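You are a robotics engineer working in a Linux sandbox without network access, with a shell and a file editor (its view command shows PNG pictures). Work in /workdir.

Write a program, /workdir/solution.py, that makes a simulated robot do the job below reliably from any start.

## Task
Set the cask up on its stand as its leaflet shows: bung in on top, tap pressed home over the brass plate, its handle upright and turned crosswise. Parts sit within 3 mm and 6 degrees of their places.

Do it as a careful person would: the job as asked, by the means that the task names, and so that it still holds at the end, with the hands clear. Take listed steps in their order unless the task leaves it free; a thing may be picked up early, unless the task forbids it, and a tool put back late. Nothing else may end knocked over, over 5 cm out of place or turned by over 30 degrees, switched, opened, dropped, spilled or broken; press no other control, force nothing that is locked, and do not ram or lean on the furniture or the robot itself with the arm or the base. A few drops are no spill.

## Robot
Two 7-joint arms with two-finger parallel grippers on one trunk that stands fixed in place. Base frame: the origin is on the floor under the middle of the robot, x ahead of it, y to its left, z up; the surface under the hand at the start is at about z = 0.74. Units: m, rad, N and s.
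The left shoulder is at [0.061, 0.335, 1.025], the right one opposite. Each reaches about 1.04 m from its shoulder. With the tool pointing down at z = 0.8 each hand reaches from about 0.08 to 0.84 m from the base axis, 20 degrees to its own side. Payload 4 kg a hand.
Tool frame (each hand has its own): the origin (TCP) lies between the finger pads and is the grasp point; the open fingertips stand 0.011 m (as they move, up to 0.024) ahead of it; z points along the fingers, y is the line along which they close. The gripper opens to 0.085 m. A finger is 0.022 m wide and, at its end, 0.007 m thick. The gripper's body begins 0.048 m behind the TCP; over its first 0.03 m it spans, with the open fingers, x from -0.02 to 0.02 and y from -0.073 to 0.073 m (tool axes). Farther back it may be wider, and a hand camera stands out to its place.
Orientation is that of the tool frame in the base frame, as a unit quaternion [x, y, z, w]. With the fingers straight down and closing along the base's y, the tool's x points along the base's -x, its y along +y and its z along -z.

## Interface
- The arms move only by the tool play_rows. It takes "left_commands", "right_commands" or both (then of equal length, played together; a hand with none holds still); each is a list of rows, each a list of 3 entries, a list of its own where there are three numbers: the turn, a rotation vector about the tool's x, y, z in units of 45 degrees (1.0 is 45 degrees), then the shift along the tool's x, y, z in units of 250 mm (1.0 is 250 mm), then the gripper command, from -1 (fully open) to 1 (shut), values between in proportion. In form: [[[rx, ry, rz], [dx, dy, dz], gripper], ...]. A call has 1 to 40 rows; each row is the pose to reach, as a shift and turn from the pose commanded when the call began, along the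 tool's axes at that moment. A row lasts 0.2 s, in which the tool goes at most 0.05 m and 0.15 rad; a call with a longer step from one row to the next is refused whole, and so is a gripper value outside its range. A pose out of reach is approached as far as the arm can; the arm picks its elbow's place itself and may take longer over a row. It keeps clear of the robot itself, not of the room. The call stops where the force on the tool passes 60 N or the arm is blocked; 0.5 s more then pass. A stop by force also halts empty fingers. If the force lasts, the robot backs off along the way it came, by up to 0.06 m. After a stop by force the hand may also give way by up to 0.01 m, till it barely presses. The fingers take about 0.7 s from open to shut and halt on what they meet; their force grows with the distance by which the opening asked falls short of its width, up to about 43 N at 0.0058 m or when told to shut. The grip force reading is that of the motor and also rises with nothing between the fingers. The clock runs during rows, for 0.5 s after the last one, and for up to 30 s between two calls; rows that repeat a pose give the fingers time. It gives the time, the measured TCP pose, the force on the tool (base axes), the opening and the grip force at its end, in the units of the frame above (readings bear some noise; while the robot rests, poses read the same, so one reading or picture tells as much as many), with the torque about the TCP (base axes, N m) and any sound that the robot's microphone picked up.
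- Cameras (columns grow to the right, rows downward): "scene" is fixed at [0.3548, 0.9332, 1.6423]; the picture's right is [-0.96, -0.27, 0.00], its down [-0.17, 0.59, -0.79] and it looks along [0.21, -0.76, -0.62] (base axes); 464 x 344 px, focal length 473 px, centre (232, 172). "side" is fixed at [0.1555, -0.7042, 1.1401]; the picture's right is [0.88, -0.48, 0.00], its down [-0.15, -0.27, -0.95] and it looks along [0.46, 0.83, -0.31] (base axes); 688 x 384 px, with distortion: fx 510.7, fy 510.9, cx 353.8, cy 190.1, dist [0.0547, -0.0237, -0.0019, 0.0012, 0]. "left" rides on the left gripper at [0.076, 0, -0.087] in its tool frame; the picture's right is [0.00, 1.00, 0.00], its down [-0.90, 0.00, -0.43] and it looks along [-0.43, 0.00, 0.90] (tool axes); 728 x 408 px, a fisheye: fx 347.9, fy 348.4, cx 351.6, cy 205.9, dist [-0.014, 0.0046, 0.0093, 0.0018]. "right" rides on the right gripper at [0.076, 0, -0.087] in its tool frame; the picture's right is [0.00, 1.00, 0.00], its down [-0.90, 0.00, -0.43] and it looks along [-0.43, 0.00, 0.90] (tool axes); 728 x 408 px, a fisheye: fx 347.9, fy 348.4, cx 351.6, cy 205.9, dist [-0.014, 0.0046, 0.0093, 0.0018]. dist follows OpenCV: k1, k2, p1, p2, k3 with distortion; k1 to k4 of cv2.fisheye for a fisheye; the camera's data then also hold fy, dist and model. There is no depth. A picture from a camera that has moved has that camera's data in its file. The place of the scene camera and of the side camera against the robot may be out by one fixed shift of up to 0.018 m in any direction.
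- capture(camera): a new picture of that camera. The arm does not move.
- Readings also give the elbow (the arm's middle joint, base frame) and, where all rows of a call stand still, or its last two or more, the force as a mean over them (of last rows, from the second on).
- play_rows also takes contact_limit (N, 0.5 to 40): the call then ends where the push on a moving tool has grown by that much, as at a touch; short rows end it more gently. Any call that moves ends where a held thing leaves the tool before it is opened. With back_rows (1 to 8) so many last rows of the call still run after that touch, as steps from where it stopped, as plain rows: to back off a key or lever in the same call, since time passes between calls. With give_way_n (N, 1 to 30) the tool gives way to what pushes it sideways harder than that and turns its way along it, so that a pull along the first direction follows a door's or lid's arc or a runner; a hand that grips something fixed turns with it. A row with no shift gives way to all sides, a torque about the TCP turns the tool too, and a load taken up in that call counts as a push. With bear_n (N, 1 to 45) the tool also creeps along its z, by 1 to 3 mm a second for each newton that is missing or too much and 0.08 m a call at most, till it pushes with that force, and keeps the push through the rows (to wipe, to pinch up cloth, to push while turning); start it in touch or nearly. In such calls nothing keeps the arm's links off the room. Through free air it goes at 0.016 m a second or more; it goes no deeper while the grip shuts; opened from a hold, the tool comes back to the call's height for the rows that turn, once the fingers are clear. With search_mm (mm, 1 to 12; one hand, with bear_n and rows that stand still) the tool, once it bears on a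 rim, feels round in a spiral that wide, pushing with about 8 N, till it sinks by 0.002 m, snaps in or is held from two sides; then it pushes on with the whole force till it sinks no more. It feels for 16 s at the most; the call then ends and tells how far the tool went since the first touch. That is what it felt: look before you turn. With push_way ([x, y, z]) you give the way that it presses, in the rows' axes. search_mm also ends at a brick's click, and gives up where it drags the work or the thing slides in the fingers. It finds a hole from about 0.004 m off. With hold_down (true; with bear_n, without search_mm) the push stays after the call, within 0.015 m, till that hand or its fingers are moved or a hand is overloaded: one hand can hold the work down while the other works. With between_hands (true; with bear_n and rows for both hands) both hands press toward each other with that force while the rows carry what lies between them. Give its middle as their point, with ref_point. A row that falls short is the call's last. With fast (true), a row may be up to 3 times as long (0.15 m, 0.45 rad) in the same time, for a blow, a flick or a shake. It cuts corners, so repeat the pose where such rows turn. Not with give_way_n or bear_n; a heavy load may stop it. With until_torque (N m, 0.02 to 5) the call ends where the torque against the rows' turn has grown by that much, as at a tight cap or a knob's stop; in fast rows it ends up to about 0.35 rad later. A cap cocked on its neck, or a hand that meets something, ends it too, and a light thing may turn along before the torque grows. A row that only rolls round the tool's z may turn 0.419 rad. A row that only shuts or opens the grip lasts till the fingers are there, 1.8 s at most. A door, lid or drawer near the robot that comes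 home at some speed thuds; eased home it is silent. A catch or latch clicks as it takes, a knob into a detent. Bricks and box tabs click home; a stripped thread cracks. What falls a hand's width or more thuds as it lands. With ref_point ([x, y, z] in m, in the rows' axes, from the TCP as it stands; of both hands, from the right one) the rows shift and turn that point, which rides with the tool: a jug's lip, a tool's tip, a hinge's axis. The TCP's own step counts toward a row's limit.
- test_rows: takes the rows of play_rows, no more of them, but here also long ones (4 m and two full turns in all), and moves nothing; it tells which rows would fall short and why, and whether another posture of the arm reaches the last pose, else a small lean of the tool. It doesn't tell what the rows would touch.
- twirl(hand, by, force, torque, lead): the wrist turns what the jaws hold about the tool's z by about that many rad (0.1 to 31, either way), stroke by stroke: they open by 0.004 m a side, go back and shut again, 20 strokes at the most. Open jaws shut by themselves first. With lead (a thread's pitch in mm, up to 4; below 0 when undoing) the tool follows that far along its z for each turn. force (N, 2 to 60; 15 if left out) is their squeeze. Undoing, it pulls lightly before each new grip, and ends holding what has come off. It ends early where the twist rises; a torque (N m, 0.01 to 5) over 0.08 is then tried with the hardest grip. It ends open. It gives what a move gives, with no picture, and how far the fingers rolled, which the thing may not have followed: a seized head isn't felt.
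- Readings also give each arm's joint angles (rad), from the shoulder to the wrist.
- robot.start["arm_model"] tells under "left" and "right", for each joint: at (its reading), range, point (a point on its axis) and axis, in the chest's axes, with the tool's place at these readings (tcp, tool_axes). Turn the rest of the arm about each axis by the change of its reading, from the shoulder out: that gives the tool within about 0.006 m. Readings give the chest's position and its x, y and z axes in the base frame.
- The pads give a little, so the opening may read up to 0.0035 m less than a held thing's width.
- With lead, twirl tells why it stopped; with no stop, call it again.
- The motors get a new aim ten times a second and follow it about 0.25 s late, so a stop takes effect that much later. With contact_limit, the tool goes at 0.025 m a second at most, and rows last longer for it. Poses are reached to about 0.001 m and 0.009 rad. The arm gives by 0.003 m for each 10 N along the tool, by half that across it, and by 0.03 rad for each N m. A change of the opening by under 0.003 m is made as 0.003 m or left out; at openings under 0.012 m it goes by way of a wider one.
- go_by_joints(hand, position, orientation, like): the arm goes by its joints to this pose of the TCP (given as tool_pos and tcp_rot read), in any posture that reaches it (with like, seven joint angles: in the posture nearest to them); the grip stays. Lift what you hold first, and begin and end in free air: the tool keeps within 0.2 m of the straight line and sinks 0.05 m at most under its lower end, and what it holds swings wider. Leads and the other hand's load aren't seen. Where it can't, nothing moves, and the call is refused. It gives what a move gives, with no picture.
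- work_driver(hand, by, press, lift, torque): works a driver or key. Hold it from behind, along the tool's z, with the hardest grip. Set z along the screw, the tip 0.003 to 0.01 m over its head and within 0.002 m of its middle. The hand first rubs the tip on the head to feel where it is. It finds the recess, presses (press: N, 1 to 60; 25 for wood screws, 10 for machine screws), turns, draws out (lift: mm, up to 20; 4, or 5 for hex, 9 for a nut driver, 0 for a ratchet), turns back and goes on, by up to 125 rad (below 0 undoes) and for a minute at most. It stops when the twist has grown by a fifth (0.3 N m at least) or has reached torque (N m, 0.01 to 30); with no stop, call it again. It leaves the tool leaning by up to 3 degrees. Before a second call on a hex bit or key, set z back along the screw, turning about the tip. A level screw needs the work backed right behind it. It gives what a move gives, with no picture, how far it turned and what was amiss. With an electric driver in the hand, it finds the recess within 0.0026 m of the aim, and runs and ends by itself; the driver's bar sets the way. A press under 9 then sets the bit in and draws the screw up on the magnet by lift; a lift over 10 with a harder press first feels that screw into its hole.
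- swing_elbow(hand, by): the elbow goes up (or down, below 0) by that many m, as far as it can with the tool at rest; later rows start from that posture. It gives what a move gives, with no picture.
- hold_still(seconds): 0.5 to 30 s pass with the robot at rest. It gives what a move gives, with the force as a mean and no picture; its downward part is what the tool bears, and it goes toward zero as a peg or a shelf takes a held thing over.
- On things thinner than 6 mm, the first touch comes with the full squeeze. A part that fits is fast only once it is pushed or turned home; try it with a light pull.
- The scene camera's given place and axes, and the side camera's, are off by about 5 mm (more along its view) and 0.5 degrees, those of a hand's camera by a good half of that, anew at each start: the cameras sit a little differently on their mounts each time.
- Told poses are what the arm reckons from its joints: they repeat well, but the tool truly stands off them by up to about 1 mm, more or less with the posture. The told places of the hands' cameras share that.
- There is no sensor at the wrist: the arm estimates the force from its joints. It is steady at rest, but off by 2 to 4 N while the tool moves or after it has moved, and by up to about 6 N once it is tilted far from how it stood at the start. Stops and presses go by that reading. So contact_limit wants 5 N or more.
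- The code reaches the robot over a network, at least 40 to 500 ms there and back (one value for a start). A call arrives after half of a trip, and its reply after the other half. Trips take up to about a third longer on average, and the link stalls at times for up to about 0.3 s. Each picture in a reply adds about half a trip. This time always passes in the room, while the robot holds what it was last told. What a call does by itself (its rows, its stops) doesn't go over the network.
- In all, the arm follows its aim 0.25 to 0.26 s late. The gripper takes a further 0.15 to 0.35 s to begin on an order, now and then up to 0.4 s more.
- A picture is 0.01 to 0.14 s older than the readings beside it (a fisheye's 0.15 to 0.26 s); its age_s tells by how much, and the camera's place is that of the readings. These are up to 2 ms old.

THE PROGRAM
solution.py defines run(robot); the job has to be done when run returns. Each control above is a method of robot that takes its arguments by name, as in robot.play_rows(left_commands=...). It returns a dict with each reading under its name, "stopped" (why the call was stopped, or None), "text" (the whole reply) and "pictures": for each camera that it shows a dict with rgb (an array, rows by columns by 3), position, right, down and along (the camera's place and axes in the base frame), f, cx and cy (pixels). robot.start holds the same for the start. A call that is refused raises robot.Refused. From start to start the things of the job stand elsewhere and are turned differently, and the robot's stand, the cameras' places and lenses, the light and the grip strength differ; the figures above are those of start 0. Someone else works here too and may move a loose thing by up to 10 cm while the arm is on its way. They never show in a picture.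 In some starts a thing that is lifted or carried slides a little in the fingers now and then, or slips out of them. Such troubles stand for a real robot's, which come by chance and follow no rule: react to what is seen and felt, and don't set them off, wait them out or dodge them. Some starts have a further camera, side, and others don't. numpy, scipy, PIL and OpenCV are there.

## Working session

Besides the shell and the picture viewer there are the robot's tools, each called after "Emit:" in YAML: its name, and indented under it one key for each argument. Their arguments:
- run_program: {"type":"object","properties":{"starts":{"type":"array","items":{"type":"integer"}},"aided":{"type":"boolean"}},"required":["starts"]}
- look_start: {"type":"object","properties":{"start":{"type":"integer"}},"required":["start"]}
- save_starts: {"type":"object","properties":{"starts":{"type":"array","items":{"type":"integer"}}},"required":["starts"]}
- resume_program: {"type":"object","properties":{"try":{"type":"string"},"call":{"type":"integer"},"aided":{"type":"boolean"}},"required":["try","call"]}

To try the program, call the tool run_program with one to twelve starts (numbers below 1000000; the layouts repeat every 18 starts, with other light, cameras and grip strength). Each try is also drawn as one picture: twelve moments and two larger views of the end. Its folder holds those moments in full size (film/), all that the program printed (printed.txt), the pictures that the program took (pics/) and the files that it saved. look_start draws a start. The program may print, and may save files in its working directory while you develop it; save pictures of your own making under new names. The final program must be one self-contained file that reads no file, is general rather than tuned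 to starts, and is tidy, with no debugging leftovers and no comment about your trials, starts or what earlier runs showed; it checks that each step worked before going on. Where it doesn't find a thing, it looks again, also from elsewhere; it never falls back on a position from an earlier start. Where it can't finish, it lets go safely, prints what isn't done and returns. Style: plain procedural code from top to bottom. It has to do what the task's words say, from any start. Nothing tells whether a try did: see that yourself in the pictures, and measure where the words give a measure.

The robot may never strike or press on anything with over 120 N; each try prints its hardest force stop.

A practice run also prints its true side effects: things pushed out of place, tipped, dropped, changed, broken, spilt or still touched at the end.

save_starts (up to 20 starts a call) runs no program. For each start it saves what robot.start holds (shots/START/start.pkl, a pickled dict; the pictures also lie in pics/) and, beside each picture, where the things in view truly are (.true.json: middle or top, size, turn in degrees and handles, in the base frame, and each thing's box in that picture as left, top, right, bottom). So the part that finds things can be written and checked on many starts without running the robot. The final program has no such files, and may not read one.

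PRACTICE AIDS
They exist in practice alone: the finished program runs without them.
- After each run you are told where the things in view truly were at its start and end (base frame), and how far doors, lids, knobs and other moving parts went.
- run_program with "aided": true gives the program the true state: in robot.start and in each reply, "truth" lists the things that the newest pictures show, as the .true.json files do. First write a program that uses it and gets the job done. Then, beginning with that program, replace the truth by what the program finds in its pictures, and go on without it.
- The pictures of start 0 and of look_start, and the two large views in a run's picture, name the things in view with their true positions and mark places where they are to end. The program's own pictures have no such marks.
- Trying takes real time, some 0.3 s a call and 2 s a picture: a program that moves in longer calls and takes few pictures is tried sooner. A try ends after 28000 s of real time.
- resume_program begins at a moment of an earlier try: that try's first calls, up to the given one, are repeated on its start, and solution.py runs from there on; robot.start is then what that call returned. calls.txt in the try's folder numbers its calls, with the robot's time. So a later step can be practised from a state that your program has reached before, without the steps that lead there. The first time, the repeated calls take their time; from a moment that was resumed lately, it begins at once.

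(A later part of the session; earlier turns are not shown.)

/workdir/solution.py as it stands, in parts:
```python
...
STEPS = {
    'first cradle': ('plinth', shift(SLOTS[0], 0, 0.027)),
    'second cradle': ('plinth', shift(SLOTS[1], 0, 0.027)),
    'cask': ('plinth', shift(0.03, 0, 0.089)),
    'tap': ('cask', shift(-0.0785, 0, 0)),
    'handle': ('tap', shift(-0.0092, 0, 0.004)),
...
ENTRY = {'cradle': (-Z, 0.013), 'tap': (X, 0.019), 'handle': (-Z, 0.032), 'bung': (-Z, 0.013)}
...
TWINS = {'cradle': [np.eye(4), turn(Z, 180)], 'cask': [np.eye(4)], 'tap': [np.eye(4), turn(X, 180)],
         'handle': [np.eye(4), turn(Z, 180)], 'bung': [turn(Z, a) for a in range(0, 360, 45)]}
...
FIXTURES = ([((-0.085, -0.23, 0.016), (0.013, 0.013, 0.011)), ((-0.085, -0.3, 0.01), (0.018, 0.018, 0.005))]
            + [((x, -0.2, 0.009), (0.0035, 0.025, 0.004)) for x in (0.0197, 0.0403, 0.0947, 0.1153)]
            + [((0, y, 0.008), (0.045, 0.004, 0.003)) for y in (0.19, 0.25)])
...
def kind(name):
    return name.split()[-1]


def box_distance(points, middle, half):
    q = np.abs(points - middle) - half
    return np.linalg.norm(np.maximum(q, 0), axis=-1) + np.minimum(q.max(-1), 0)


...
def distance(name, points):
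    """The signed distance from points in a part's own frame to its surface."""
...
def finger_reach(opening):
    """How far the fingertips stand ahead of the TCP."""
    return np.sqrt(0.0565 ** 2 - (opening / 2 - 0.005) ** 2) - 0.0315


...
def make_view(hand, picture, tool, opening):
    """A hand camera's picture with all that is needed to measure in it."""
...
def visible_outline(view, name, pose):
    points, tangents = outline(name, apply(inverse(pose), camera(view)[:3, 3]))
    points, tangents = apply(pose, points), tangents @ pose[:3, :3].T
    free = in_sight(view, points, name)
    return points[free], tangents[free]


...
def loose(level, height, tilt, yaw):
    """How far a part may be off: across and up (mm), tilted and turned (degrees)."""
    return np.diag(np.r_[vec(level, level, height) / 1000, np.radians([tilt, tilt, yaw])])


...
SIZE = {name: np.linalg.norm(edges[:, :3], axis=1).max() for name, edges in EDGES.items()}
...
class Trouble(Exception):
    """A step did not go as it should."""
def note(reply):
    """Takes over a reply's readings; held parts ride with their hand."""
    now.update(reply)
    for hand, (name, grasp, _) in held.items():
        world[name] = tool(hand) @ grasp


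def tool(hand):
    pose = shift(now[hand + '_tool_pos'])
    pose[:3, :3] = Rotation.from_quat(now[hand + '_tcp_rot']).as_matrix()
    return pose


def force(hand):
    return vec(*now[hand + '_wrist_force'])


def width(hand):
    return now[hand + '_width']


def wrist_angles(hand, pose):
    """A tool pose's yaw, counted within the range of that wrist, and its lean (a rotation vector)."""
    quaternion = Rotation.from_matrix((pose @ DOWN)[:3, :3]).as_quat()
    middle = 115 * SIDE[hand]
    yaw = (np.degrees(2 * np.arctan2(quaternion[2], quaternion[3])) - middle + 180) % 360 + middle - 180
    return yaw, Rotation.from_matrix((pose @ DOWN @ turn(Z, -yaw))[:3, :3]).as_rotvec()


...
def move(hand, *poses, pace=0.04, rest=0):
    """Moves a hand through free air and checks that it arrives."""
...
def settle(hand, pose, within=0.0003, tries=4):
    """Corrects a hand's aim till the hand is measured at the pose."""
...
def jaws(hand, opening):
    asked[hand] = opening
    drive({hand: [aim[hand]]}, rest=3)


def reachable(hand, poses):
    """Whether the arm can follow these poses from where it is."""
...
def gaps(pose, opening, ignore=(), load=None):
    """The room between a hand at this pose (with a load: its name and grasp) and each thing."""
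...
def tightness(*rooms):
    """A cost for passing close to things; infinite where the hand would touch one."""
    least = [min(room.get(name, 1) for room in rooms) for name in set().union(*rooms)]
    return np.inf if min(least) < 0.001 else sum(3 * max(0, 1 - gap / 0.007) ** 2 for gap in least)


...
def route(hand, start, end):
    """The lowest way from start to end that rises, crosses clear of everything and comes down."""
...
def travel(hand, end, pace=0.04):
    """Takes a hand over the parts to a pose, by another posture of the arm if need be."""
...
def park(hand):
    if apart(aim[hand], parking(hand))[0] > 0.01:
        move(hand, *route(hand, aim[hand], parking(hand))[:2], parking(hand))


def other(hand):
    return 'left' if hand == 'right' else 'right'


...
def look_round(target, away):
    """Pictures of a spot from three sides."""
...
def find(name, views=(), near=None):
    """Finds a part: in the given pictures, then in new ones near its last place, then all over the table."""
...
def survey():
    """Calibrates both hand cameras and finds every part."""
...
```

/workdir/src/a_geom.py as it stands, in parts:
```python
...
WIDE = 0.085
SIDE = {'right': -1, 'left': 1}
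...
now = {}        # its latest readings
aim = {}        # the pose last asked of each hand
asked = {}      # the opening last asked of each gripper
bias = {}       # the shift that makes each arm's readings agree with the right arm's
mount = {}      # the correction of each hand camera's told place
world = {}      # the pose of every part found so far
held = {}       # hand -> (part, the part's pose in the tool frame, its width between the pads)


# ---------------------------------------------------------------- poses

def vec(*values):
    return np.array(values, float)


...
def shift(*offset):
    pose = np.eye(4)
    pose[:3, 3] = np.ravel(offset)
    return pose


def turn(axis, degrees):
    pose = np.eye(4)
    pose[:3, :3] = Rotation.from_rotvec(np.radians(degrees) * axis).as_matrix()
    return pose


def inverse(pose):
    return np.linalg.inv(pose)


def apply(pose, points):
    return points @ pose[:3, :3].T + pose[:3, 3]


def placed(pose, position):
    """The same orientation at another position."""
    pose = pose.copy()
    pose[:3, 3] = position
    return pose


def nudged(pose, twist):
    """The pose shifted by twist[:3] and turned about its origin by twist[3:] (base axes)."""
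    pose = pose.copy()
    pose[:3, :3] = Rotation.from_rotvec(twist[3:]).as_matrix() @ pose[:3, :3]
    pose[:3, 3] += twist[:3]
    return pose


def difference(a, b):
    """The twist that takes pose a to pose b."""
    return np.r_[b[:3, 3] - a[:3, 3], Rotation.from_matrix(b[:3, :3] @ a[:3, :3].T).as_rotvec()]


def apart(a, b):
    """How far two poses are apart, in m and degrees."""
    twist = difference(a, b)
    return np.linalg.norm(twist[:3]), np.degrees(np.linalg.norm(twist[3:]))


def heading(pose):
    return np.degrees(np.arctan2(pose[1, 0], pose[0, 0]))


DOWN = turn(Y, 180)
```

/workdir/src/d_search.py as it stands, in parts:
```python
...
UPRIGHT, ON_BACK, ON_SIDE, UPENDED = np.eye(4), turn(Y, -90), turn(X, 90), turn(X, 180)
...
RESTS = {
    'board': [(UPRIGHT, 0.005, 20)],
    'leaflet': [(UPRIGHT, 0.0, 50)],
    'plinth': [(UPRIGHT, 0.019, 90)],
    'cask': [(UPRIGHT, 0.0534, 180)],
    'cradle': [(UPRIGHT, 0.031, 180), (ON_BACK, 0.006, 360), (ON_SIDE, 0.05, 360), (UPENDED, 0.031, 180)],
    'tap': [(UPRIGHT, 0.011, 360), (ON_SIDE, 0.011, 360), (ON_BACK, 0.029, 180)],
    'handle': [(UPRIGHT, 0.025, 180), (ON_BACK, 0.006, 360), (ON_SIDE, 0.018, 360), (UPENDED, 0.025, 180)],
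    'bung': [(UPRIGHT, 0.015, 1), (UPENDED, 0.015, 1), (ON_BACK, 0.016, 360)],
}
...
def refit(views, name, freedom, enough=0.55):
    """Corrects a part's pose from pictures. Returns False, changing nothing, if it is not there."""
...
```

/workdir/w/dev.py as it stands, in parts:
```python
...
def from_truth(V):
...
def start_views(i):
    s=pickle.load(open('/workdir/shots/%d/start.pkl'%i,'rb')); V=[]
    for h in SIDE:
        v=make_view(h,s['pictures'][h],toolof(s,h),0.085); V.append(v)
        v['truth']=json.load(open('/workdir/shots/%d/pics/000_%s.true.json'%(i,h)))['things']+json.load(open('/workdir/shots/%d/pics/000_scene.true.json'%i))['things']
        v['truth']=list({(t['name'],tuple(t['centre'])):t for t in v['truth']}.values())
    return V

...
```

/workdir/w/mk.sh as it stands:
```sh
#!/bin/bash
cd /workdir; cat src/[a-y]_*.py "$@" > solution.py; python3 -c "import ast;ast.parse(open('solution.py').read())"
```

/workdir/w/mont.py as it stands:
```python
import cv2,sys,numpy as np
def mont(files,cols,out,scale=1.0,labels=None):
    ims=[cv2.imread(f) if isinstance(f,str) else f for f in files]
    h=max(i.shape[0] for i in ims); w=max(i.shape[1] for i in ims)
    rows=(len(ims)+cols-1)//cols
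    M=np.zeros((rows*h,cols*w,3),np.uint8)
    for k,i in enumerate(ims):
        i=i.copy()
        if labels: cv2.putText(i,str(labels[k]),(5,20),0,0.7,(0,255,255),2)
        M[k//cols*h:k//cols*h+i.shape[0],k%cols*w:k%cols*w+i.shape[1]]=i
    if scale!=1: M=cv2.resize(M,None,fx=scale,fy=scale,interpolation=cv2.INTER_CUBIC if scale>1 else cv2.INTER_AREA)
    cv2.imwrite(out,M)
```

```bash
cd /workdir && cat > src/h_grasp.py <<'E'


# ---------------------------------------------------------------- taking a part

# where the pads can take a part: the closing axis, the point between them and the width there
GRIPS = {
    'cradle': [(X, (0, 0, -0.006), 0.012), (Z, (0, 0, -0.011), 0.04)],
    'tap': [(Y, (-0.018, 0, 0), 0.022), (Z, (-0.018, 0, 0), 0.022), (X, (0, 0, 0), 0.058)],
    'handle': [(Y, (0, 0, 0.0162), 0.0355), (X, (0, 0, 0.0162), 0.0126)],
    'bung': [(turn(Z, angle)[:3, 0], (0, 0, 0.0063), 0.032) for angle in range(0, 180, 15)],
}


def awkwardness(hand, pose):
    """A cost for holding the hand in that pose; infinite beyond the wrist's range."""
    lean = np.degrees(np.arccos(np.clip(-pose[2, 2], -1, 1)))
    if lean > 62:
        return np.inf
    yaw = wrist_angles(hand, pose)[0] * SIDE[hand]
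    if not -25 < yaw < 245:
        return np.inf
    return (lean / 30) ** 2 + max(0, abs(yaw - 100) - 85) / 40 + 4 * max(0, SIDE[hand] * (0.2 - pose[1, 3]))


def grip_frames(name):
    """The ways to point a hand at a part: tool axes at the point between the pads, and the width."""
    for axis, middle, span in GRIPS[kind(name)]:
        for closing in (axis, -axis):
            for angle in np.add.outer((0, 90, 180, 270), (0, 10, 20, 30, 45, 60, 70, 80)).ravel():
                fingers = apply(turn(closing, angle), X if axis[2] else Z)
                frame = shift(middle)
                frame[:3, :3] = np.c_[np.cross(closing, fingers), closing, fingers]
                yield frame, span


def snugness(pose, opening, ignore=()):
    """The tightness of a hand's way in to a pose, along its fingers."""
    return tightness(*[gaps(pose @ shift(0, 0, -back), opening, ignore) for back in (0, 0.015, 0.035)])


def grip_options(name, frame, span):
    """The clear ways to take a part along a grip frame: cost, tool pose in the part's frame, opening."""
    options = []
    for depth in (0.009, 0.006, 0.003):
        for aside in (0, 0.004, -0.004, 0.0075, -0.0075) if kind(name) != 'bung' else (0,):
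            hold = frame @ shift(aside, 0, depth - finger_reach(span))
            for margin in (0.008, 0.004):
                cost = snugness(world[name] @ hold, span + 2 * margin)
                if cost < np.inf:
                    options.append((cost + 150 * (0.009 - depth) + 60 * abs(aside), hold, span + 2 * margin))
                if cost < 0.5:
                    break
    return options


def choose_grasp(name, goals, best_yaw=None):
    """The best grasp that takes a part to one of the goals: hand, grasp, width, opening, goal; or None."""
    frames, options, queue = list(grip_frames(name)), {}, []
    for index, (frame, _) in enumerate(frames):
        for hand in SIDE:
            first = awkwardness(hand, world[name] @ frame)
            for goal in goals if first < np.inf else ():
                cost = first + awkwardness(hand, goal @ frame) + 0.3 * len(setbacks) * chance.random()
                if cost < np.inf:
                    if best_yaw is not None:
                        cost += abs(wrist_angles(hand, goal @ frame)[0] * SIDE[hand] - best_yaw) / 50
                    queue.append((cost, chance.random(), hand, index, goal, None))
    heapq.heapify(queue)
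    tests = 0
    while queue and tests < 30 and len(options) < 120:
        cost, _, hand, index, goal, option = heapq.heappop(queue)
        frame, span = frames[index]
        if option is None:
            if index not in options:
                options[index] = grip_options(name, frame, span)
            best = np.inf
            for candidate in sorted(options[index], key=lambda o: o[0]):
                if candidate[0] < best:
                    total = candidate[0] + snugness(goal @ candidate[1], span + 0.008, [name])
                    if total < best:
                        best, option = total, candidate
            if option is not None:
                heapq.heappush(queue, (cost + best, chance.random(), hand, index, goal, option))
        else:
            tests += 1
            _, hold, opening = option
            ends = [[shift(0, 0, 0.08) @ pose @ hold, pose @ hold] for pose in (world[name], goal)]
            if reachable(hand, ends[0] + ends[0][:1] + ends[1]):
                return hand, inverse(hold), span, opening, goal
    return None


def confirm(views, name, freedom):
    """Corrects a part's pose from pictures, or reports that it is no longer there."""
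    if not refit(views, name, freedom):
        doubted.add(name)
        raise Trouble('the %s is not where it was' % name)


def check_neighbours(view, name):
    """Makes sure that the other loose parts in the picture have stayed where they were."""
    for neighbour in STEPS:
        near = np.linalg.norm(world[neighbour][:3, 3] - world[name][:3, 3]) < 0.2
        if near and neighbour != name and neighbour not in done:
            if len(visible_outline(view, neighbour, world[neighbour])[0]) > 40:
                before = world[neighbour]
                if not refit([view], neighbour, loose(2, 0.3, 0.3, 3), 0.35):
                    doubted.add(neighbour)
                    raise Trouble('the %s is not where it was' % neighbour)
                world[neighbour] = before


def pick(name, hand, grasp, span, opening):
    """Takes a part as planned and lifts it."""
    planned = world[name]
    park(other(hand))
    asked[hand] = opening
    travel(hand, planned @ inverse(grasp) @ shift(0, 0, -0.05))
    views = [look(hand)]
    confirm(views, name, loose(3, 0.5, 1, 4))
    check_neighbours(views[0], name)
    target = world[name] @ inverse(grasp)
    if apart(planned, world[name])[0] > 0.008 or snugness(target, opening) == np.inf:
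        raise Trouble('the %s stands a little otherwise than planned' % name)
    move(hand, target @ shift(0, 0, -0.035), target, pace=0.015, rest=1)
    views.append(look(hand))
    confirm(views, name, loose(1, 1, 0.5, 2))
    settle(hand, world[name] @ inverse(grasp), 0.0005)
    slack = difference(grasp, inverse(tool(hand)) @ world[name])
    jaws(hand, 0)
    if abs(width(hand) - span) > 0.004:
        doubted.add(name)
        raise Trouble('the fingers did not close on the %s' % name)
    held[hand] = name, nudged(grasp, slack * (1, 0, 1, 0, 1, 0)), span
    move(hand, shift(0, 0, 0.03) @ aim[hand], pace=0.01)


def check_grip(hand, view):
    """Measures how the held part sits between the pads. Returns how far it has slid."""
    name, grasp, span = held[hand]
    expected, axes = world[name], block_diag(*[tool(hand)[:3, :3]] * 2)
    support = fit([view], {name: axes @ np.diag([0.0004, 0.0003, 0.0003, 0.004, 0.012, 0.004])}, (3, 2, 2))[name]
    best = support + 0.06, world[name]
    starts = [(0, 0, 0)] + [(x, z, a) for x in (0, -0.005, 0.005) for z in (0, 0.004, 0.008) for a in (0, -0.2, 0.2)][1:]
    for x, z, angle in starts:
        if best[0] > 0.9:
            break
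        world[name] = nudged(expected, axes @ vec(x, 0, z, 0, angle, 0))
        support = fit([view], {name: axes @ np.diag([0.004, 0.0004, 0.004, 0.01, 0.15, 0.01])}, (8, 5, 3, 2, 2))[name]
        best = max(best, (support, world[name]), key=lambda result: result[0])
    world[name] = best[1] if best[0] > 0.5 else expected
    held[hand] = name, inverse(tool(hand)) @ world[name], span
    return apart(expected, world[name])[0]


def let_go(hand):
    """Opens the fingers a little and draws the hand back along them. Returns a picture from there."""
    span = held.pop(hand)[2]
    jaws(hand, span + 0.009)
    move(hand, tool(hand) @ shift(0, 0, -0.015), pace=0.008)
    move(hand, aim[hand] @ shift(0, 0, -0.035), pace=0.02, rest=1)
    return look(hand)


def advance(hand, way, length, lag=0.004):
    """Feels the hand along a way in short steps, till it lags behind its aim. Returns how far it went."""
    start, start_aim = tool(hand)[:3, 3], aim[hand]
    for sent in np.linspace(0, length, 1 + int(np.ceil(length / 0.004)))[1:]:
        if not drive({hand: [shift(sent * way) @ start_aim]}, pace=0.002):
            raise Trouble('the %s arm was stopped: %s' % (hand, now['stopped']))
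        gone = (tool(hand)[:3, 3] - start) @ way
        if sent - gone > lag:
            break
    return gone


def free_spot(name):
    """A roomy place on the board, not far from the part."""
    grid = np.stack(np.meshgrid(np.arange(-0.11, 0.12, 0.01), np.arange(-0.33, 0.34, 0.01), [0.012]), -1).reshape(-1, 3)
    spots = apply(world['board'], grid)
    room = np.min([box_distance(grid, *fixture) for fixture in FIXTURES]
                  + [distance(thing, apply(inverse(pose), spots)) - 0.02 * (thing in ('plinth', 'cask'))
                     for thing, pose in world.items() if thing not in (name, 'board')], 0)
    away = np.linalg.norm(spots - world[name][:3, 3], axis=1) + np.abs(spots[:, 0] - 0.5)
    return spots[np.argmax(np.minimum(room, SIZE[kind(name)] + 0.03) - 0.04 * away)] - 0.007 * Z


def resting_poses(name, rest):
    """The poses in which a part can lie in that way on a free spot."""
    spot = free_spot(name) + rest[1] * Z
    return [placed(turn(Z, yaw) @ rest[0] @ twin, spot) for yaw in range(0, 360, 30) for twin in TWINS[kind(name)][::4]]


def put_down(hand, goal):
    """Sets the held part down in that pose."""
    name = held[hand][0]
    travel(hand, shift(0, 0, 0.03) @ goal @ inverse(held[hand][1]), pace=0.025)
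    check_grip(hand, look(hand))
    above = shift(0, 0, 0.005) @ goal @ inverse(held[hand][1])
    move(hand, above, pace=0.01)
    settle(hand, above, 0.0006)
    advance(hand, -Z, 0.012, 0.002)
    confirm([let_go(hand)], name, loose(3, 0.5, 2, 4))


def set_aside(name):
    """Moves a part to a free spot, and stands it as nearly upright as one grasp allows."""
    for rest in RESTS[kind(name)]:
        plan = choose_grasp(name, resting_poses(name, rest))
        if plan:
            pick(name, *plan[:4])
            put_down(plan[0], plan[4])
            return
    doubted.add(name)
    raise Trouble('there is no way to take the %s' % name)
E
cat > src/i_fit.py <<'E'


# ---------------------------------------------------------------- fitting a part

# the points round its aim at which a part is tried in its hole, in mm
PROBES = [(0, 0), (0, 0)] + [(r * np.cos(a), r * np.sin(a)) for r, n in ((0.6, 6), (1.2, 10), (1.8, 14))
                             for a in np.arange(n) * 2 * np.pi / n]


def seat(name):
    host, place = STEPS[name]
    return world[host] @ place


def misfit(name):
    """How far a part is from its place, in m and degrees."""
    if name == 'bung':
        cosine = world[name][:3, 2] @ seat(name)[:3, 2]
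        return apart(world[name], seat(name))[0], np.degrees(np.arccos(np.clip(cosine, -1, 1)))
    return min((apart(world[name] @ twin, seat(name)) for twin in TWINS[kind(name)]), key=lambda off: off[1])


def entering(hand, twin, out, aside=(0, 0)):
    """The tool pose at which the held part is that far out of its place, and aside (mm) of its line."""
    name, grasp, _ = held[hand]
    axis = ENTRY[kind(name)][0]
    offset = -out * axis + (aside[0] * Y + aside[1] * np.cross(axis, Y)) / 1000
    return seat(name) @ shift(offset) @ twin @ inverse(grasp)


def line_up(hand, twin):
    """Brings the held part before its hole and measures both from two places."""
    name = held[hand][0]
    host, depth = STEPS[name][0], ENTRY[kind(name)][1]
    near = entering(hand, twin, depth + 0.014)
    travel(hand, shift(0, 0.04 * SIDE[hand], 0.04) @ near, pace=0.025)
    views = [look(hand)]
    confirm(views, host, loose(3, 1, 1, 2))
    check_grip(hand, views[0])
    near = entering(hand, twin, depth + 0.014)
    if snugness(entering(hand, twin, 0), width(hand) + 0.004, [name]) == np.inf:
        raise Trouble('the %s has slid too far in the fingers' % name)
    move(hand, shift(0, 0, 0.015) @ near, near, pace=0.015, rest=1)
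    views.append(look(hand))
    check_grip(hand, views[1])
    confirm(views, host, loose(2, 1.5, 1, 1))


def feel_in(hand, twin, probes):
    """Tries the held part in its hole at one point after another. Returns whether it went in."""
    name = held[hand][0]
    axis, depth = ENTRY[kind(name)]
    way = seat(name)[:3, :3] @ axis
    for aside in probes:
        start = entering(hand, twin, depth + 0.002, aside)
        move(hand, start, pace=0.005)
        settle(hand, start, 0.00025)
        if advance(hand, way, depth + 0.005) > 0.002 + depth / 2:
            return True
        move(hand, shift(-0.002 * way) @ start, pace=0.005)
    return False


def back_stop(hand):
    """Sets a hand's open fingers behind the cask's far rim."""
    frame = level(world['cask']) @ shift(0.075, 0, 0)
    asked[hand] = 0.076
    for tilt, lean in ((35, 8), (50, 8), (35, 4), (50, 4), (20, 8), (35, 0)):
        pose = frame @ turn(X, -tilt * SIDE[hand]) @ turn(Y, lean) @ DOWN @ shift(-0.011, 0, -0.014)
        behind = shift(0.012 * frame[:3, 0]) @ pose
        way = route(hand, aim[hand], behind @ shift(0, 0, -0.07)) + [behind]
        if reachable(hand, way + [pose]):
            move(hand, *way[:-1])
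            move(hand, behind, shift(0.004 * frame[:3, 0]) @ pose, pace=0.015)
            advance(hand, -frame[:3, 0], 0.0055, 0.002)
            return
    raise Trouble('the %s hand cannot get behind the cask' % hand)


def press_home(hand):
    """Presses the tap in while the other hand holds the cask against it. Returns whether it snapped."""
    helper, way = other(hand), world['cask'][:3, 0]
    anchor = {h: tool(h)[:3, 3] for h in SIDE}
    for _ in range(30):
        off = {h: anchor[h] - tool(h)[:3, 3] for h in SIDE}
        steps = {hand: 0.6 * (off[hand] - (off[hand] @ way) * way) + 0.002 * way, helper: 0.8 * off[helper] - 0.0012 * way}
        moving = drive({h: [shift(steps[h]) @ aim[h]] for h in SIDE}, pace=0.001)
        snapped = 'snap' in now['text']
        if snapped or not moving or -force(hand) @ way > 48 or -off[hand] @ way > 0.008:
            break
    drive({h: [tool(h)] for h in SIDE}, pace=0.003)
    return snapped


def draw_cask(hand):
    """Shifts the cask along its cradles to its place, by the tap that is fast in it."""
    for _ in range(4):
        view = look(hand)
        confirm([view], 'cask', loose(3, 0.3, 0.5, 1))
        confirm([view], 'plinth', loose(3, 0.3, 0.1, 1))
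        way = world['cask'][:3, 0]
        off = (seat('cask')[:3, 3] - world['cask'][:3, 3]) @ way
        if abs(off) < 0.0006:
            break
        settle(hand, shift(off * way) @ tool(hand), 0.0004)
        world['cask'] = shift(off * way) @ world['cask']
    drive({hand: [tool(hand)]}, pace=0.003)


def fit_part(name):
    """Takes a part, unless a hand has it already, and puts it into its place."""
    host = STEPS[name][0]
    if not held:
        plan = choose_grasp(name, [seat(name) @ twin for twin in TWINS[kind(name)]], 0 if name in ('tap', 'handle') else 90)
        if not plan:
            set_aside(name)
            return
        pick(name, *plan[:4])
        chosen[name] = inverse(seat(name)) @ plan[4]
    hand, twin = next(iter(held)), chosen[name]
    if name == 'tap':
        back_stop(other(hand))
    for probes in (PROBES[:8], PROBES[:18], PROBES):
        line_up(hand, twin)
        if feel_in(hand, twin, probes):
            break
    else:
        raise Trouble('the %s does not go into its hole' % name)
    if name == 'tap':
        snapped = press_home(hand)
        helper = other(hand)
        move(helper, shift(0.012 * world['cask'][:3, 0]) @ aim[helper], pace=0.006)
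        move(helper, aim[helper] @ shift(0, 0, -0.07))
        park(helper)
        if snapped:
            draw_cask(hand)
        else:
            raise Trouble('the tap did not snap home')
    view = let_go(hand)
    confirm([view], host, loose(2, 0.5, 1, 1))
    world[name] = seat(name)
    confirm([view], name, loose(1, 3, 2, 2))
    off, angle = misfit(name)
    if off > 0.002 or angle > 4:
        raise Trouble('the %s does not sit right' % name)
    done.add(name)
E
cat > src/j_cask.py <<'E'


# ---------------------------------------------------------------- carrying the cask

def level(pose):
    """The cask's pose without its roll."""
    return placed(turn(Z, heading(pose)), pose[:3, 3])


def roll(pose):
    return np.degrees(np.arctan2(pose[2, 1], pose[2, 2]))


def cupping(frame, away):
    """The poses of both hands under the cask's flanks, that far from its axis."""
    return {hand: frame @ shift(0, side * away, -0.006) @ turn(X, -37 * side) @ turn(Z, 90 * side) @ DOWN
            for hand, side in SIDE.items()}


def move_both(*stages, pace=0.04, rest=0):
    if not drive({hand: [stage[hand] for stage in stages] for hand in SIDE}, pace, rest):
        raise Trouble('the arms were stopped: %s' % now['stopped'])


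def shifted(change, poses):
    return {hand: change @ pose for hand, pose in poses.items()}


def squeeze(frame):
    """How hard the hands press the cask between them."""
    return (force('left') - force('right')) @ frame[:3, 1] / 2


def cup_cask():
    """Takes the cask between both hands. Returns the frame in which they hold it."""
    asked.update(left=0.04, right=0.04)
    lift = shift(0, 0, 0.09)
    for attempt in range(3):
        before = world['cask']
        frame = level(before) @ turn(X, np.clip(roll(before) / 2, -10, 10))
        above = shifted(lift, cupping(frame, 0.085))
        if attempt and max(apart(aim[hand], above[hand])[0] for hand in SIDE) < 0.005:
            break
        ways = {hand: route(hand, aim[hand], above[hand]) for hand in SIDE}
        move_both(*[{hand: ways[hand][k] for hand in SIDE} for k in range(3)], rest=1)
        confirm([look(hand) for hand in SIDE], 'cask', loose(3, 1, 5, 3))
    move_both(above, cupping(frame, 0.081), pace=0.02, rest=1)
    before = world['cask']
    confirm([look(hand) for hand in SIDE], 'cask', loose(2, 1, 0.3, 1))
    if apart(before, world['cask'])[0] > 0.004:
        raise Trouble('the cask has moved')
    frame = placed(frame, world['cask'][:3, 3])
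    idle = squeeze(frame)
    for away in (0.072, 0.066, *np.arange(0.063, 0.045, -0.002)):
        move_both(cupping(frame, away), pace=0.003)
        if squeeze(frame) - idle > 20:
            return frame
    doubted.add('cask')
    raise Trouble('the hands did not meet the cask')


def bear(frame, *poses, pace=0.007):
    """Moves the frame in which the hands hold the cask through these poses, and looks at the cask."""
    grip = shifted(inverse(frame), aim)
    move_both(*[shifted(pose, grip) for pose in poses], pace=pace, rest=1)
    world['cask'] = poses[-1] @ inverse(frame) @ world['cask']
    views = [look(hand) for hand in SIDE]
    confirm(views, 'cask', loose(3, 4, 0.5, 2))
    return poses[-1], views


def carry_cask():
    """Lifts the cask with both hands and lays it into the cradles, bung hole up."""
    frame = cup_cask()
    spin = turn(X, -np.clip(roll(world['cask']), -20, 20))
    far = misfit('cask')[0] > 0.015
    height = seat('cask')[2, 3] + (0.036 if far else 0.012)
    frame, _ = bear(frame, placed(frame, (*frame[:2, 3], height)))
    over = placed(level(seat('cask')), (*seat('cask')[:2, 3], height)) @ turn(X, roll(frame)) @ spin
    frame, views = bear(frame, over)
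    for gap in (0.008, 0.004):
        confirm(views, 'plinth', loose(3, 0.5, 0.1, 1))
        change = shift(0, 0, gap) @ level(seat('cask')) @ inverse(level(world['cask']))
        frame, views = bear(frame, change @ frame, pace=0.004)
    change = level(seat('cask')) @ shift(0, 0, 0.004) @ inverse(level(world['cask']))
    move_both(shifted(change, aim), pace=0.002)
    borne = force('left')[2] + force('right')[2]
    for _ in range(8):
        move_both(shifted(shift(0, 0, -0.002), aim), pace=0.002)
        if force('left')[2] + force('right')[2] - borne > 7:
            break
    frame = placed(change @ frame, seat('cask')[:3, 3])
    world['cask'] = placed(change @ world['cask'], frame[:3, 3])
    move_both(cupping(frame, 0.081), pace=0.004)
    move_both(shifted(shift(0, 0, 0.07), cupping(frame, 0.085)), pace=0.02, rest=1)
    views = [look(hand) for hand in SIDE]
    confirm(views, 'cask', loose(2, 1, 4, 1))
    confirm(views, 'plinth', loose(2, 0.5, 0.1, 1))
    off, angle = misfit('cask')
    if off < 0.0015 and angle < 1.5:
        done.add('cask')
E
cat > src/k_main.py <<'E'


# ---------------------------------------------------------------- the job

def back_off():
    """Frees both hands from whatever they were doing and raises them."""
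    for hand in SIDE:
        if hand in held and abs(width(hand) - held[hand][2]) > 0.004:
            doubted.add(held.pop(hand)[0])
        aim_at = tool(hand)
        if hand not in held and asked[hand] == 0:
            jaws(hand, min(WIDE, width(hand) + 0.012))
        if aim_at[2, 3] < 0.95:
            drive({hand: [aim_at @ shift(0, 0, -0.04)]}, pace=0.01)


def review(name):
    """Finds a part again whose place is in doubt."""
    last = world[name][:3, 3]
    views = look_round(vec(*last[:2], 0.78), 0.28)
    if not refit(views, name, loose(3, 1, 2, 4), 0.72):
        find(name, views, last)


def run(interface):
    global robot
    robot = interface
    note(robot.start)
    for hand in SIDE:
        bias[hand], mount[hand], asked[hand] = np.zeros(3), np.eye(4), WIDE
        aim[hand] = tool(hand)
    survey()
    while len(setbacks) < 6 and len(done) < len(STEPS):
        name = next(name for name in STEPS if name not in done)
        try:
            while doubted:
                review(doubted.pop())
            if name == 'cask':
                carry_cask()
            else:
                fit_part(name)
        except Trouble as trouble:
            print(trouble)
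            setbacks.append(name)
            back_off()
    for hand in SIDE:
        park(hand)
E
python3 - <<'E'
import re
p='/workdir/src/a_geom.py'; s=open(p).read()
s=s.replace("its width between the pads)\n","""its width between the pads)
chosen = {}     # for a held part, which of its like-looking turns goes into place
done = set()    # the parts that were seen to be in place
doubted = set()  # the parts that have to be looked for again
setbacks = []   # the step at which each trouble came
chance = np.random.default_rng(0)
""")
open(p,'w').write(s)
p='/workdir/src/d_search.py'; s=open(p).read()
s=s.replace("(ON_BACK, 0.006, 360), (ON_SIDE, 0.05, 360), (UPENDED, 0.031, 180)","(ON_SIDE, 0.05, 360), (ON_BACK, 0.006, 360), (UPENDED, 0.031, 180)")
s=s.replace("(UPENDED, 0.015, 1), (ON_BACK, 0.016, 360)","(ON_BACK, 0.016, 360), (UPENDED, 0.015, 1)")
open(p,'w').write(s)
E
cat > w/hook.py <<'E'


import pickle as _pk, time, traceback
_n=[0]; LOG=open('log.txt','w',buffering=1)
def L(*a): print('%.0f'%now.get('clock',0),*a,file=LOG)
def r1(v,k=1000): return np.round(np.asarray(v)*k,1).tolist()
def look(hand):
    r=robot.capture(camera=hand); p=r['pictures'][hand]
    _pk.dump({'pic':{k:(cv2.imencode('.png',v)[1] if k=='rgb' else v) for k,v in p.items()},'hand':hand,'tool':shift(-bias[hand])@tool(hand),'bias':dict(bias),'w':width(hand),'truth':r.get('truth'),'world':dict(world),'mount':dict(mount),'held':dict(held),'clock':now['clock']},open('v%03d.pkl'%_n[0],'wb'))
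    v=make_view(hand,p,shift(-bias[hand])@tool(hand),width(hand)); v['truth']=r.get('truth'); v['n']=_n[0]; _n[0]+=1
    return v
def ps(T): return '%s %s'%(np.round(T[:3,3]*1000,1).tolist(),np.round(np.degrees(Rotation.from_matrix(T[:3,:3]).as_rotvec()),1).tolist())
def tw(t): return '%s %s'%(r1(t[:3]),r1(t[3:],57.3))
def extra(r): return [l for l in r['text'].split('\n') if not l.startswith(('left_','right_','chest','clock')) and 'joints allow' not in l and l.strip()]
class Spy:
    def __init__(s,r): s.r=r; s.start=r.start; s.Refused=r.Refused; s.last=''; s.calls=0
    def __getattr__(s,n):
        f=getattr(s.r,n)
        def g(**k):
            try: o=f(**k)
            except s.Refused as e: L('REFUSED',n,e); raise
            s.calls+=1
            if n=='test_rows': s.last=o['text']
            elif n!='capture':
                x=[l[:150] for l in o['text'].split('\n') if l.startswith(('heard','stopped'))]
                if x or o['stopped']: L('    !!',s.calls,x,o['stopped'])
            return o
        return g
def wrap(name,after=None,before=None):
    f=globals()[name]
    def g(*a,**k):
        b=before(*a,**k) if before else None; t=time.time()
        o=f(*a,**k)
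        if after: L(after(o,b,time.time()-t,*a,**k))
        return o
    globals()[name]=g
_fit=fit; LAST={}
def fit(*a,**k):
    s=_fit(*a,**k); LAST.update(s); return s
wrap('search',lambda o,b,t,views,name,*a,**k:'  search %s: %.2f (%d views, %.0fs)'%(name,o,len(views),t))
wrap('refit',lambda o,b,t,views,name,*a,**k:'  refit %s v%s %s %.2f d %s'%(name,[v['n'] for v in views],o,LAST.get(name,0),tw(difference(b,world[name]))),lambda views,name,*a,**k:world[name])
wrap('choose_grasp',lambda o,b,t,name,*a:'plan %s %.0fs '%(name,t)+('none' if not o else '%s open %.0f hold %s pick yaw %.0f %s goal yaw %.0f %s'%(o[0],o[3]*1000,r1(inverse(o[1])[:3,3]),*[x for P in(world[name],o[4]) for y,l in [wrist_angles(o[0],P@inverse(o[1]))] for x in (y,r1(l[:2],57.3))])))
wrap('check_grip',lambda o,b,t,hand,view:'  grip v%d %.2f %.0fs w %.1f d %s'%(view['n'],LAST[held[hand][0]],t,1000*width(hand),tw(difference(b,held[hand][1]))),lambda hand,view:held[hand][1])
wrap('advance',lambda o,b,t,hand,way,length,*a:'  advance %s gone %.1f of %.1f lag %s F %s moved %s'%(hand,o*1000,length*1000,r1(aim[hand][:3,3]-tool(hand)[:3,3]),r1(force(hand),1),r1(tool(hand)[:3,3]-b[:3,3])),lambda hand,*a:tool(hand))
wrap('misfit',lambda o,b,t,name:'MISFIT %s %.1f mm %.1f deg %s'%(name,o[0]*1000,o[1],r1(apply(inverse(seat(name)),world[name][:3,3]))))
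wrap('reachable',lambda o,b,t,hand,poses:'  reach %s %s'%(hand,o or robot.last[:200]))
VERB=[False]
_drive=drive
def drive(ways,pace=0.04,rest=0):
    o=_drive(ways,pace,rest)
    if len(ways)==2 and pace<0.01: L('    two',*['%s p %s lag %s F %s'%(h[0],r1(tool(h)[:3,3]),r1(aim[h][:3,3]-tool(h)[:3,3]),r1(force(h),1)) for h in SIDE])
    return o
_print=print
def print(*a,**k):
    if 'file' not in k: L('PRINT',*a)
    _print(*a,**k)
_run=run
def run(r):
    t=time.time()
    try: _run(Spy(r))
    except Exception: L(traceback.format_exc()); print('CRASH',traceback.format_exc()[-600:])
    print('%.0f s robot, %.0f s real, done %s setbacks %s'%(now['clock'],time.time()-t,len(done),setbacks))
E
sed -i 's/^    note(robot.start)\n//' src/k_main.py; w/mk.sh w/hook.py && python3 -m pyflakes solution.py 2>/dev/null | head
```

```text
(no output)
```

```bash
cd /workdir && cat > w/t11.py <<'E'
exec(open('/workdir/w/dev.py').read())
reachable=lambda *a:True
for i in (7,5,16,9,0):
    V=start_views(i); T=from_truth(V); world.clear(); world.update({k:v for k,v in T.items() if 'cradle' not in k})
    world['first cradle']=T['far cradle']; world['second cradle']=T['near cradle']
    print('start',i)
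    for name in STEPS:
        if name!='cask':
            t=time.time(); o=choose_grasp(name,[seat(name)@tw for tw in TWINS[kind(name)]],0 if name in('tap','handle') else 90)
            print('  ',name,'%.1fs'%(time.time()-t),o and (o[0],o[3],(inverse(o[1])[:3,3]*1000).round(1),[(round(y),(l*57.3).round()) for P in(world[name],o[4]) for y,l in [wrist_angles(o[0],P@inverse(o[1]))]]))
        world[name]=seat(name)
E
python3 w/t11.py
```

```text
start 7
   first cradle 0.2s ('right', 0.028, array([ 0.,  0., 13.]), [(-90, array([-0., -0., -0.])), (-90, array([-0., -0., -0.]))])
   second cradle 0.2s ('right', 0.028, array([ 0.,  0., 13.]), [(-90, array([-0., -0., -0.])), (-90, array([-0., -0., -0.]))])
   tap 0.2s ('right', 0.038, array([-22. ,   0. ,  18.7]), [(0, array([ 0., -0.,  0.])), (0, array([ 0., -0.,  0.]))])
   handle 0.1s ('right', 0.0515, array([-4. ,  0. , 30.7]), [(-113, array([-0.,  0.,  0.])), (0, array([ 0., -0.,  0.]))])
   bung 1.1s ('right', 0.048, array([ 0. , -0. , 27.2]), [(-98, array([-0.,  0.,  0.])), (-90, array([-0., -0., -0.]))])
start 5
   first cradle 0.2s ('right', 0.028, array([ 0.,  0., 13.]), [(-90, array([-0., -0., -0.])), (-90, array([-0., -0., -0.]))])
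   second cradle 0.2s ('right', 0.028, array([ 0.,  0., 13.]), [(-90, array([-0., -0., -0.])), (-90, array([-0., -0., -0.]))])
   tap 0.2s ('right', 0.038, array([-22. ,   0. ,  18.7]), [(0, array([ 0., -0.,  0.])), (0, array([ 0., -0.,  0.]))])
   handle 0.7s ('right', 0.0515, array([19.8, -0. , 25.4]), [(-177, array([  2., -45.,   0.])), (0, array([ -0., -45.,  -0.]))])
   bung 1.2s ('right', 0.048, array([ 0. , -0. , 27.2]), [(-149, array([-0.,  0., -0.])), (-90, array([-0., -0., -0.]))])
start 16
   first cradle 0.1s ('right', 0.028, array([ 0.,  0., 13.]), [(-90, array([-0., -0., -0.])), (-90, array([-0., -0., -0.]))])
   second cradle 0.1s ('right', 0.028, array([ 0.,  0., 13.]), [(-90, array([-0., -0., -0.])), (-90, array([-0., -0., -0.]))])
   tap 0.2s ('right', 0.038, array([-22. ,   0. ,  18.7]), [(0, array([ 0., -0.,  0.])), (0, array([ 0., -0.,  0.]))])
   handle 0.1s ('right', 0.0515, array([-4. ,  0. , 30.7]), [(-86, array([-0., -0.,  0.])), (0, array([ 0., -0.,  0.]))])
   bung 1.1s ('right', 0.048, array([-0. ,  0. , 27.2]), [(-40, array([-0., -0.,  0.])), (-90, array([-0., -0., -0.]))])
start 9
   first cradle 0.2s ('right', 0.028, array([ 0.,  0., 13.]), [(-90, array([-0., -0., -0.])), (-90, array([-0., -0., -0.]))])
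   second cradle 0.2s ('right', 0.028, array([ 0.,  0., 13.]), [(-90, array([-0., -0., -0.])), (-90, array([-0., -0., -0.]))])
   tap 0.2s ('right', 0.038, array([-22. ,   0. ,  18.7]), [(0, array([ 0., -0.,  0.])), (0, array([ 0., -0.,  0.]))])
   handle 0.1s ('right', 0.0515, array([-4. ,  0. , 30.7]), [(-19, array([-0., -0.,  0.])), (0, array([ 0., -0.,  0.]))])
   bung 1.2s ('right', 0.048, array([-0. , -0. , 27.2]), [(-98, array([ 0., -0., -0.])), (-90, array([ 0.,  0., -0.]))])
start 0
   first cradle 0.1s ('right', 0.028, array([ 0.,  0., 13.]), [(-90, array([-0., -0., -0.])), (-90, array([-0., -0., -0.]))])
   second cradle 0.1s ('right', 0.028, array([ 0.,  0., 13.]), [(-90, array([-0., -0., -0.])), (-90, array([-0., -0., -0.]))])
   tap 0.2s ('right', 0.038, array([-22. ,   0. ,  18.7]), [(0, array([ 0., -0.,  0.])), (0, array([ 0., -0.,  0.]))])
   handle 0.2s ('right', 0.0515, array([-4. ,  0. , 30.7]), [(-15, array([-0., -0.,  0.])), (0, array([ 0., -0.,  0.]))])
   bung 1.0s ('right', 0.048, array([ 0. , -0. , 27.2]), [(-87, array([-0., -0., -0.])), (-90, array([-0., -0., -0.]))])
```

Emit:
run_program:
  starts: [7]
  aided: true

```text
start 7: the program ran to its end; ended at 290 s after 246 calls; force stops 0; side effects: cask tap is still touched; picture: runs/017_start7/film.png
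truly, at the start (base frame, m): cask cradle middle [0.539, -0.15, 0.781], turned -90.0 degrees; cask cradle middle [0.614, -0.15, 0.781], turned -90.0 degrees; small oak cask middle [0.509, 0.27, 0.803], turned -90.0 degrees; tap handle middle [0.554, -0.23, 0.775], turned 157.0 degrees; wooden bung middle [0.345, -0.153, 0.765], turned 37.0 degrees; wooden cask tap middle [0.42, -0.11, 0.761], turned -90.0 degrees; cask plinth middle [0.509, 0.05, 0.759], turned -90.0 degrees; cask work board middle [0.509, 0.05, 0.756], turned -90.0 degrees; cask leaflet middle [0.842, -0.033, 0.873], turned -81.0 degrees
truly, at the end (base frame, m): cask cradle middle [0.499, 0.051, 0.786], turned -90.0 degrees; cask cradle middle [0.579, 0.05, 0.786], turned -90.0 degrees; small oak cask middle [0.556, 0.037, 0.905], turned -105.0 degrees; tap handle middle [0.554, -0.23, 0.775], turned 157.0 degrees; wooden bung middle [0.345, -0.153, 0.765], turned 37.0 degrees; wooden cask tap middle [0.491, 0.054, 0.945], turned -105.0 degrees; cask plinth middle [0.509, 0.05, 0.759], turned -90.0 degrees; cask work board middle [0.509, 0.05, 0.756], turned -90.0 degrees; cask leaflet middle [0.842, -0.033, 0.873], turned -81.0 degrees
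the cask is not where it was
the cask is nowhere to be seen
CRASH Traceback (most recent call last):
  File "solution.py", line 1524, in run
    try: _run(Spy(r))
         ~~~~^^^^^^^^
  File "solution.py", line 1458, in run
    fit_part(name)
    ~~~~~~~~^^^^^^
  File "solution.py", line 1292, in fit_part
    back_stop(other(hand))
    ~~~~~~~~~^^^^^^^^^^^^^
  File "solution.py", line 1236, in back_stop
    frame = level(world['cask']) @ shift(0.075, 0, 0)
                  ~~~~~^^^^^^^^
KeyError: 'cask'

290 s robot, 306 s real, done 3 setbacks ['tap', 'tap']
```

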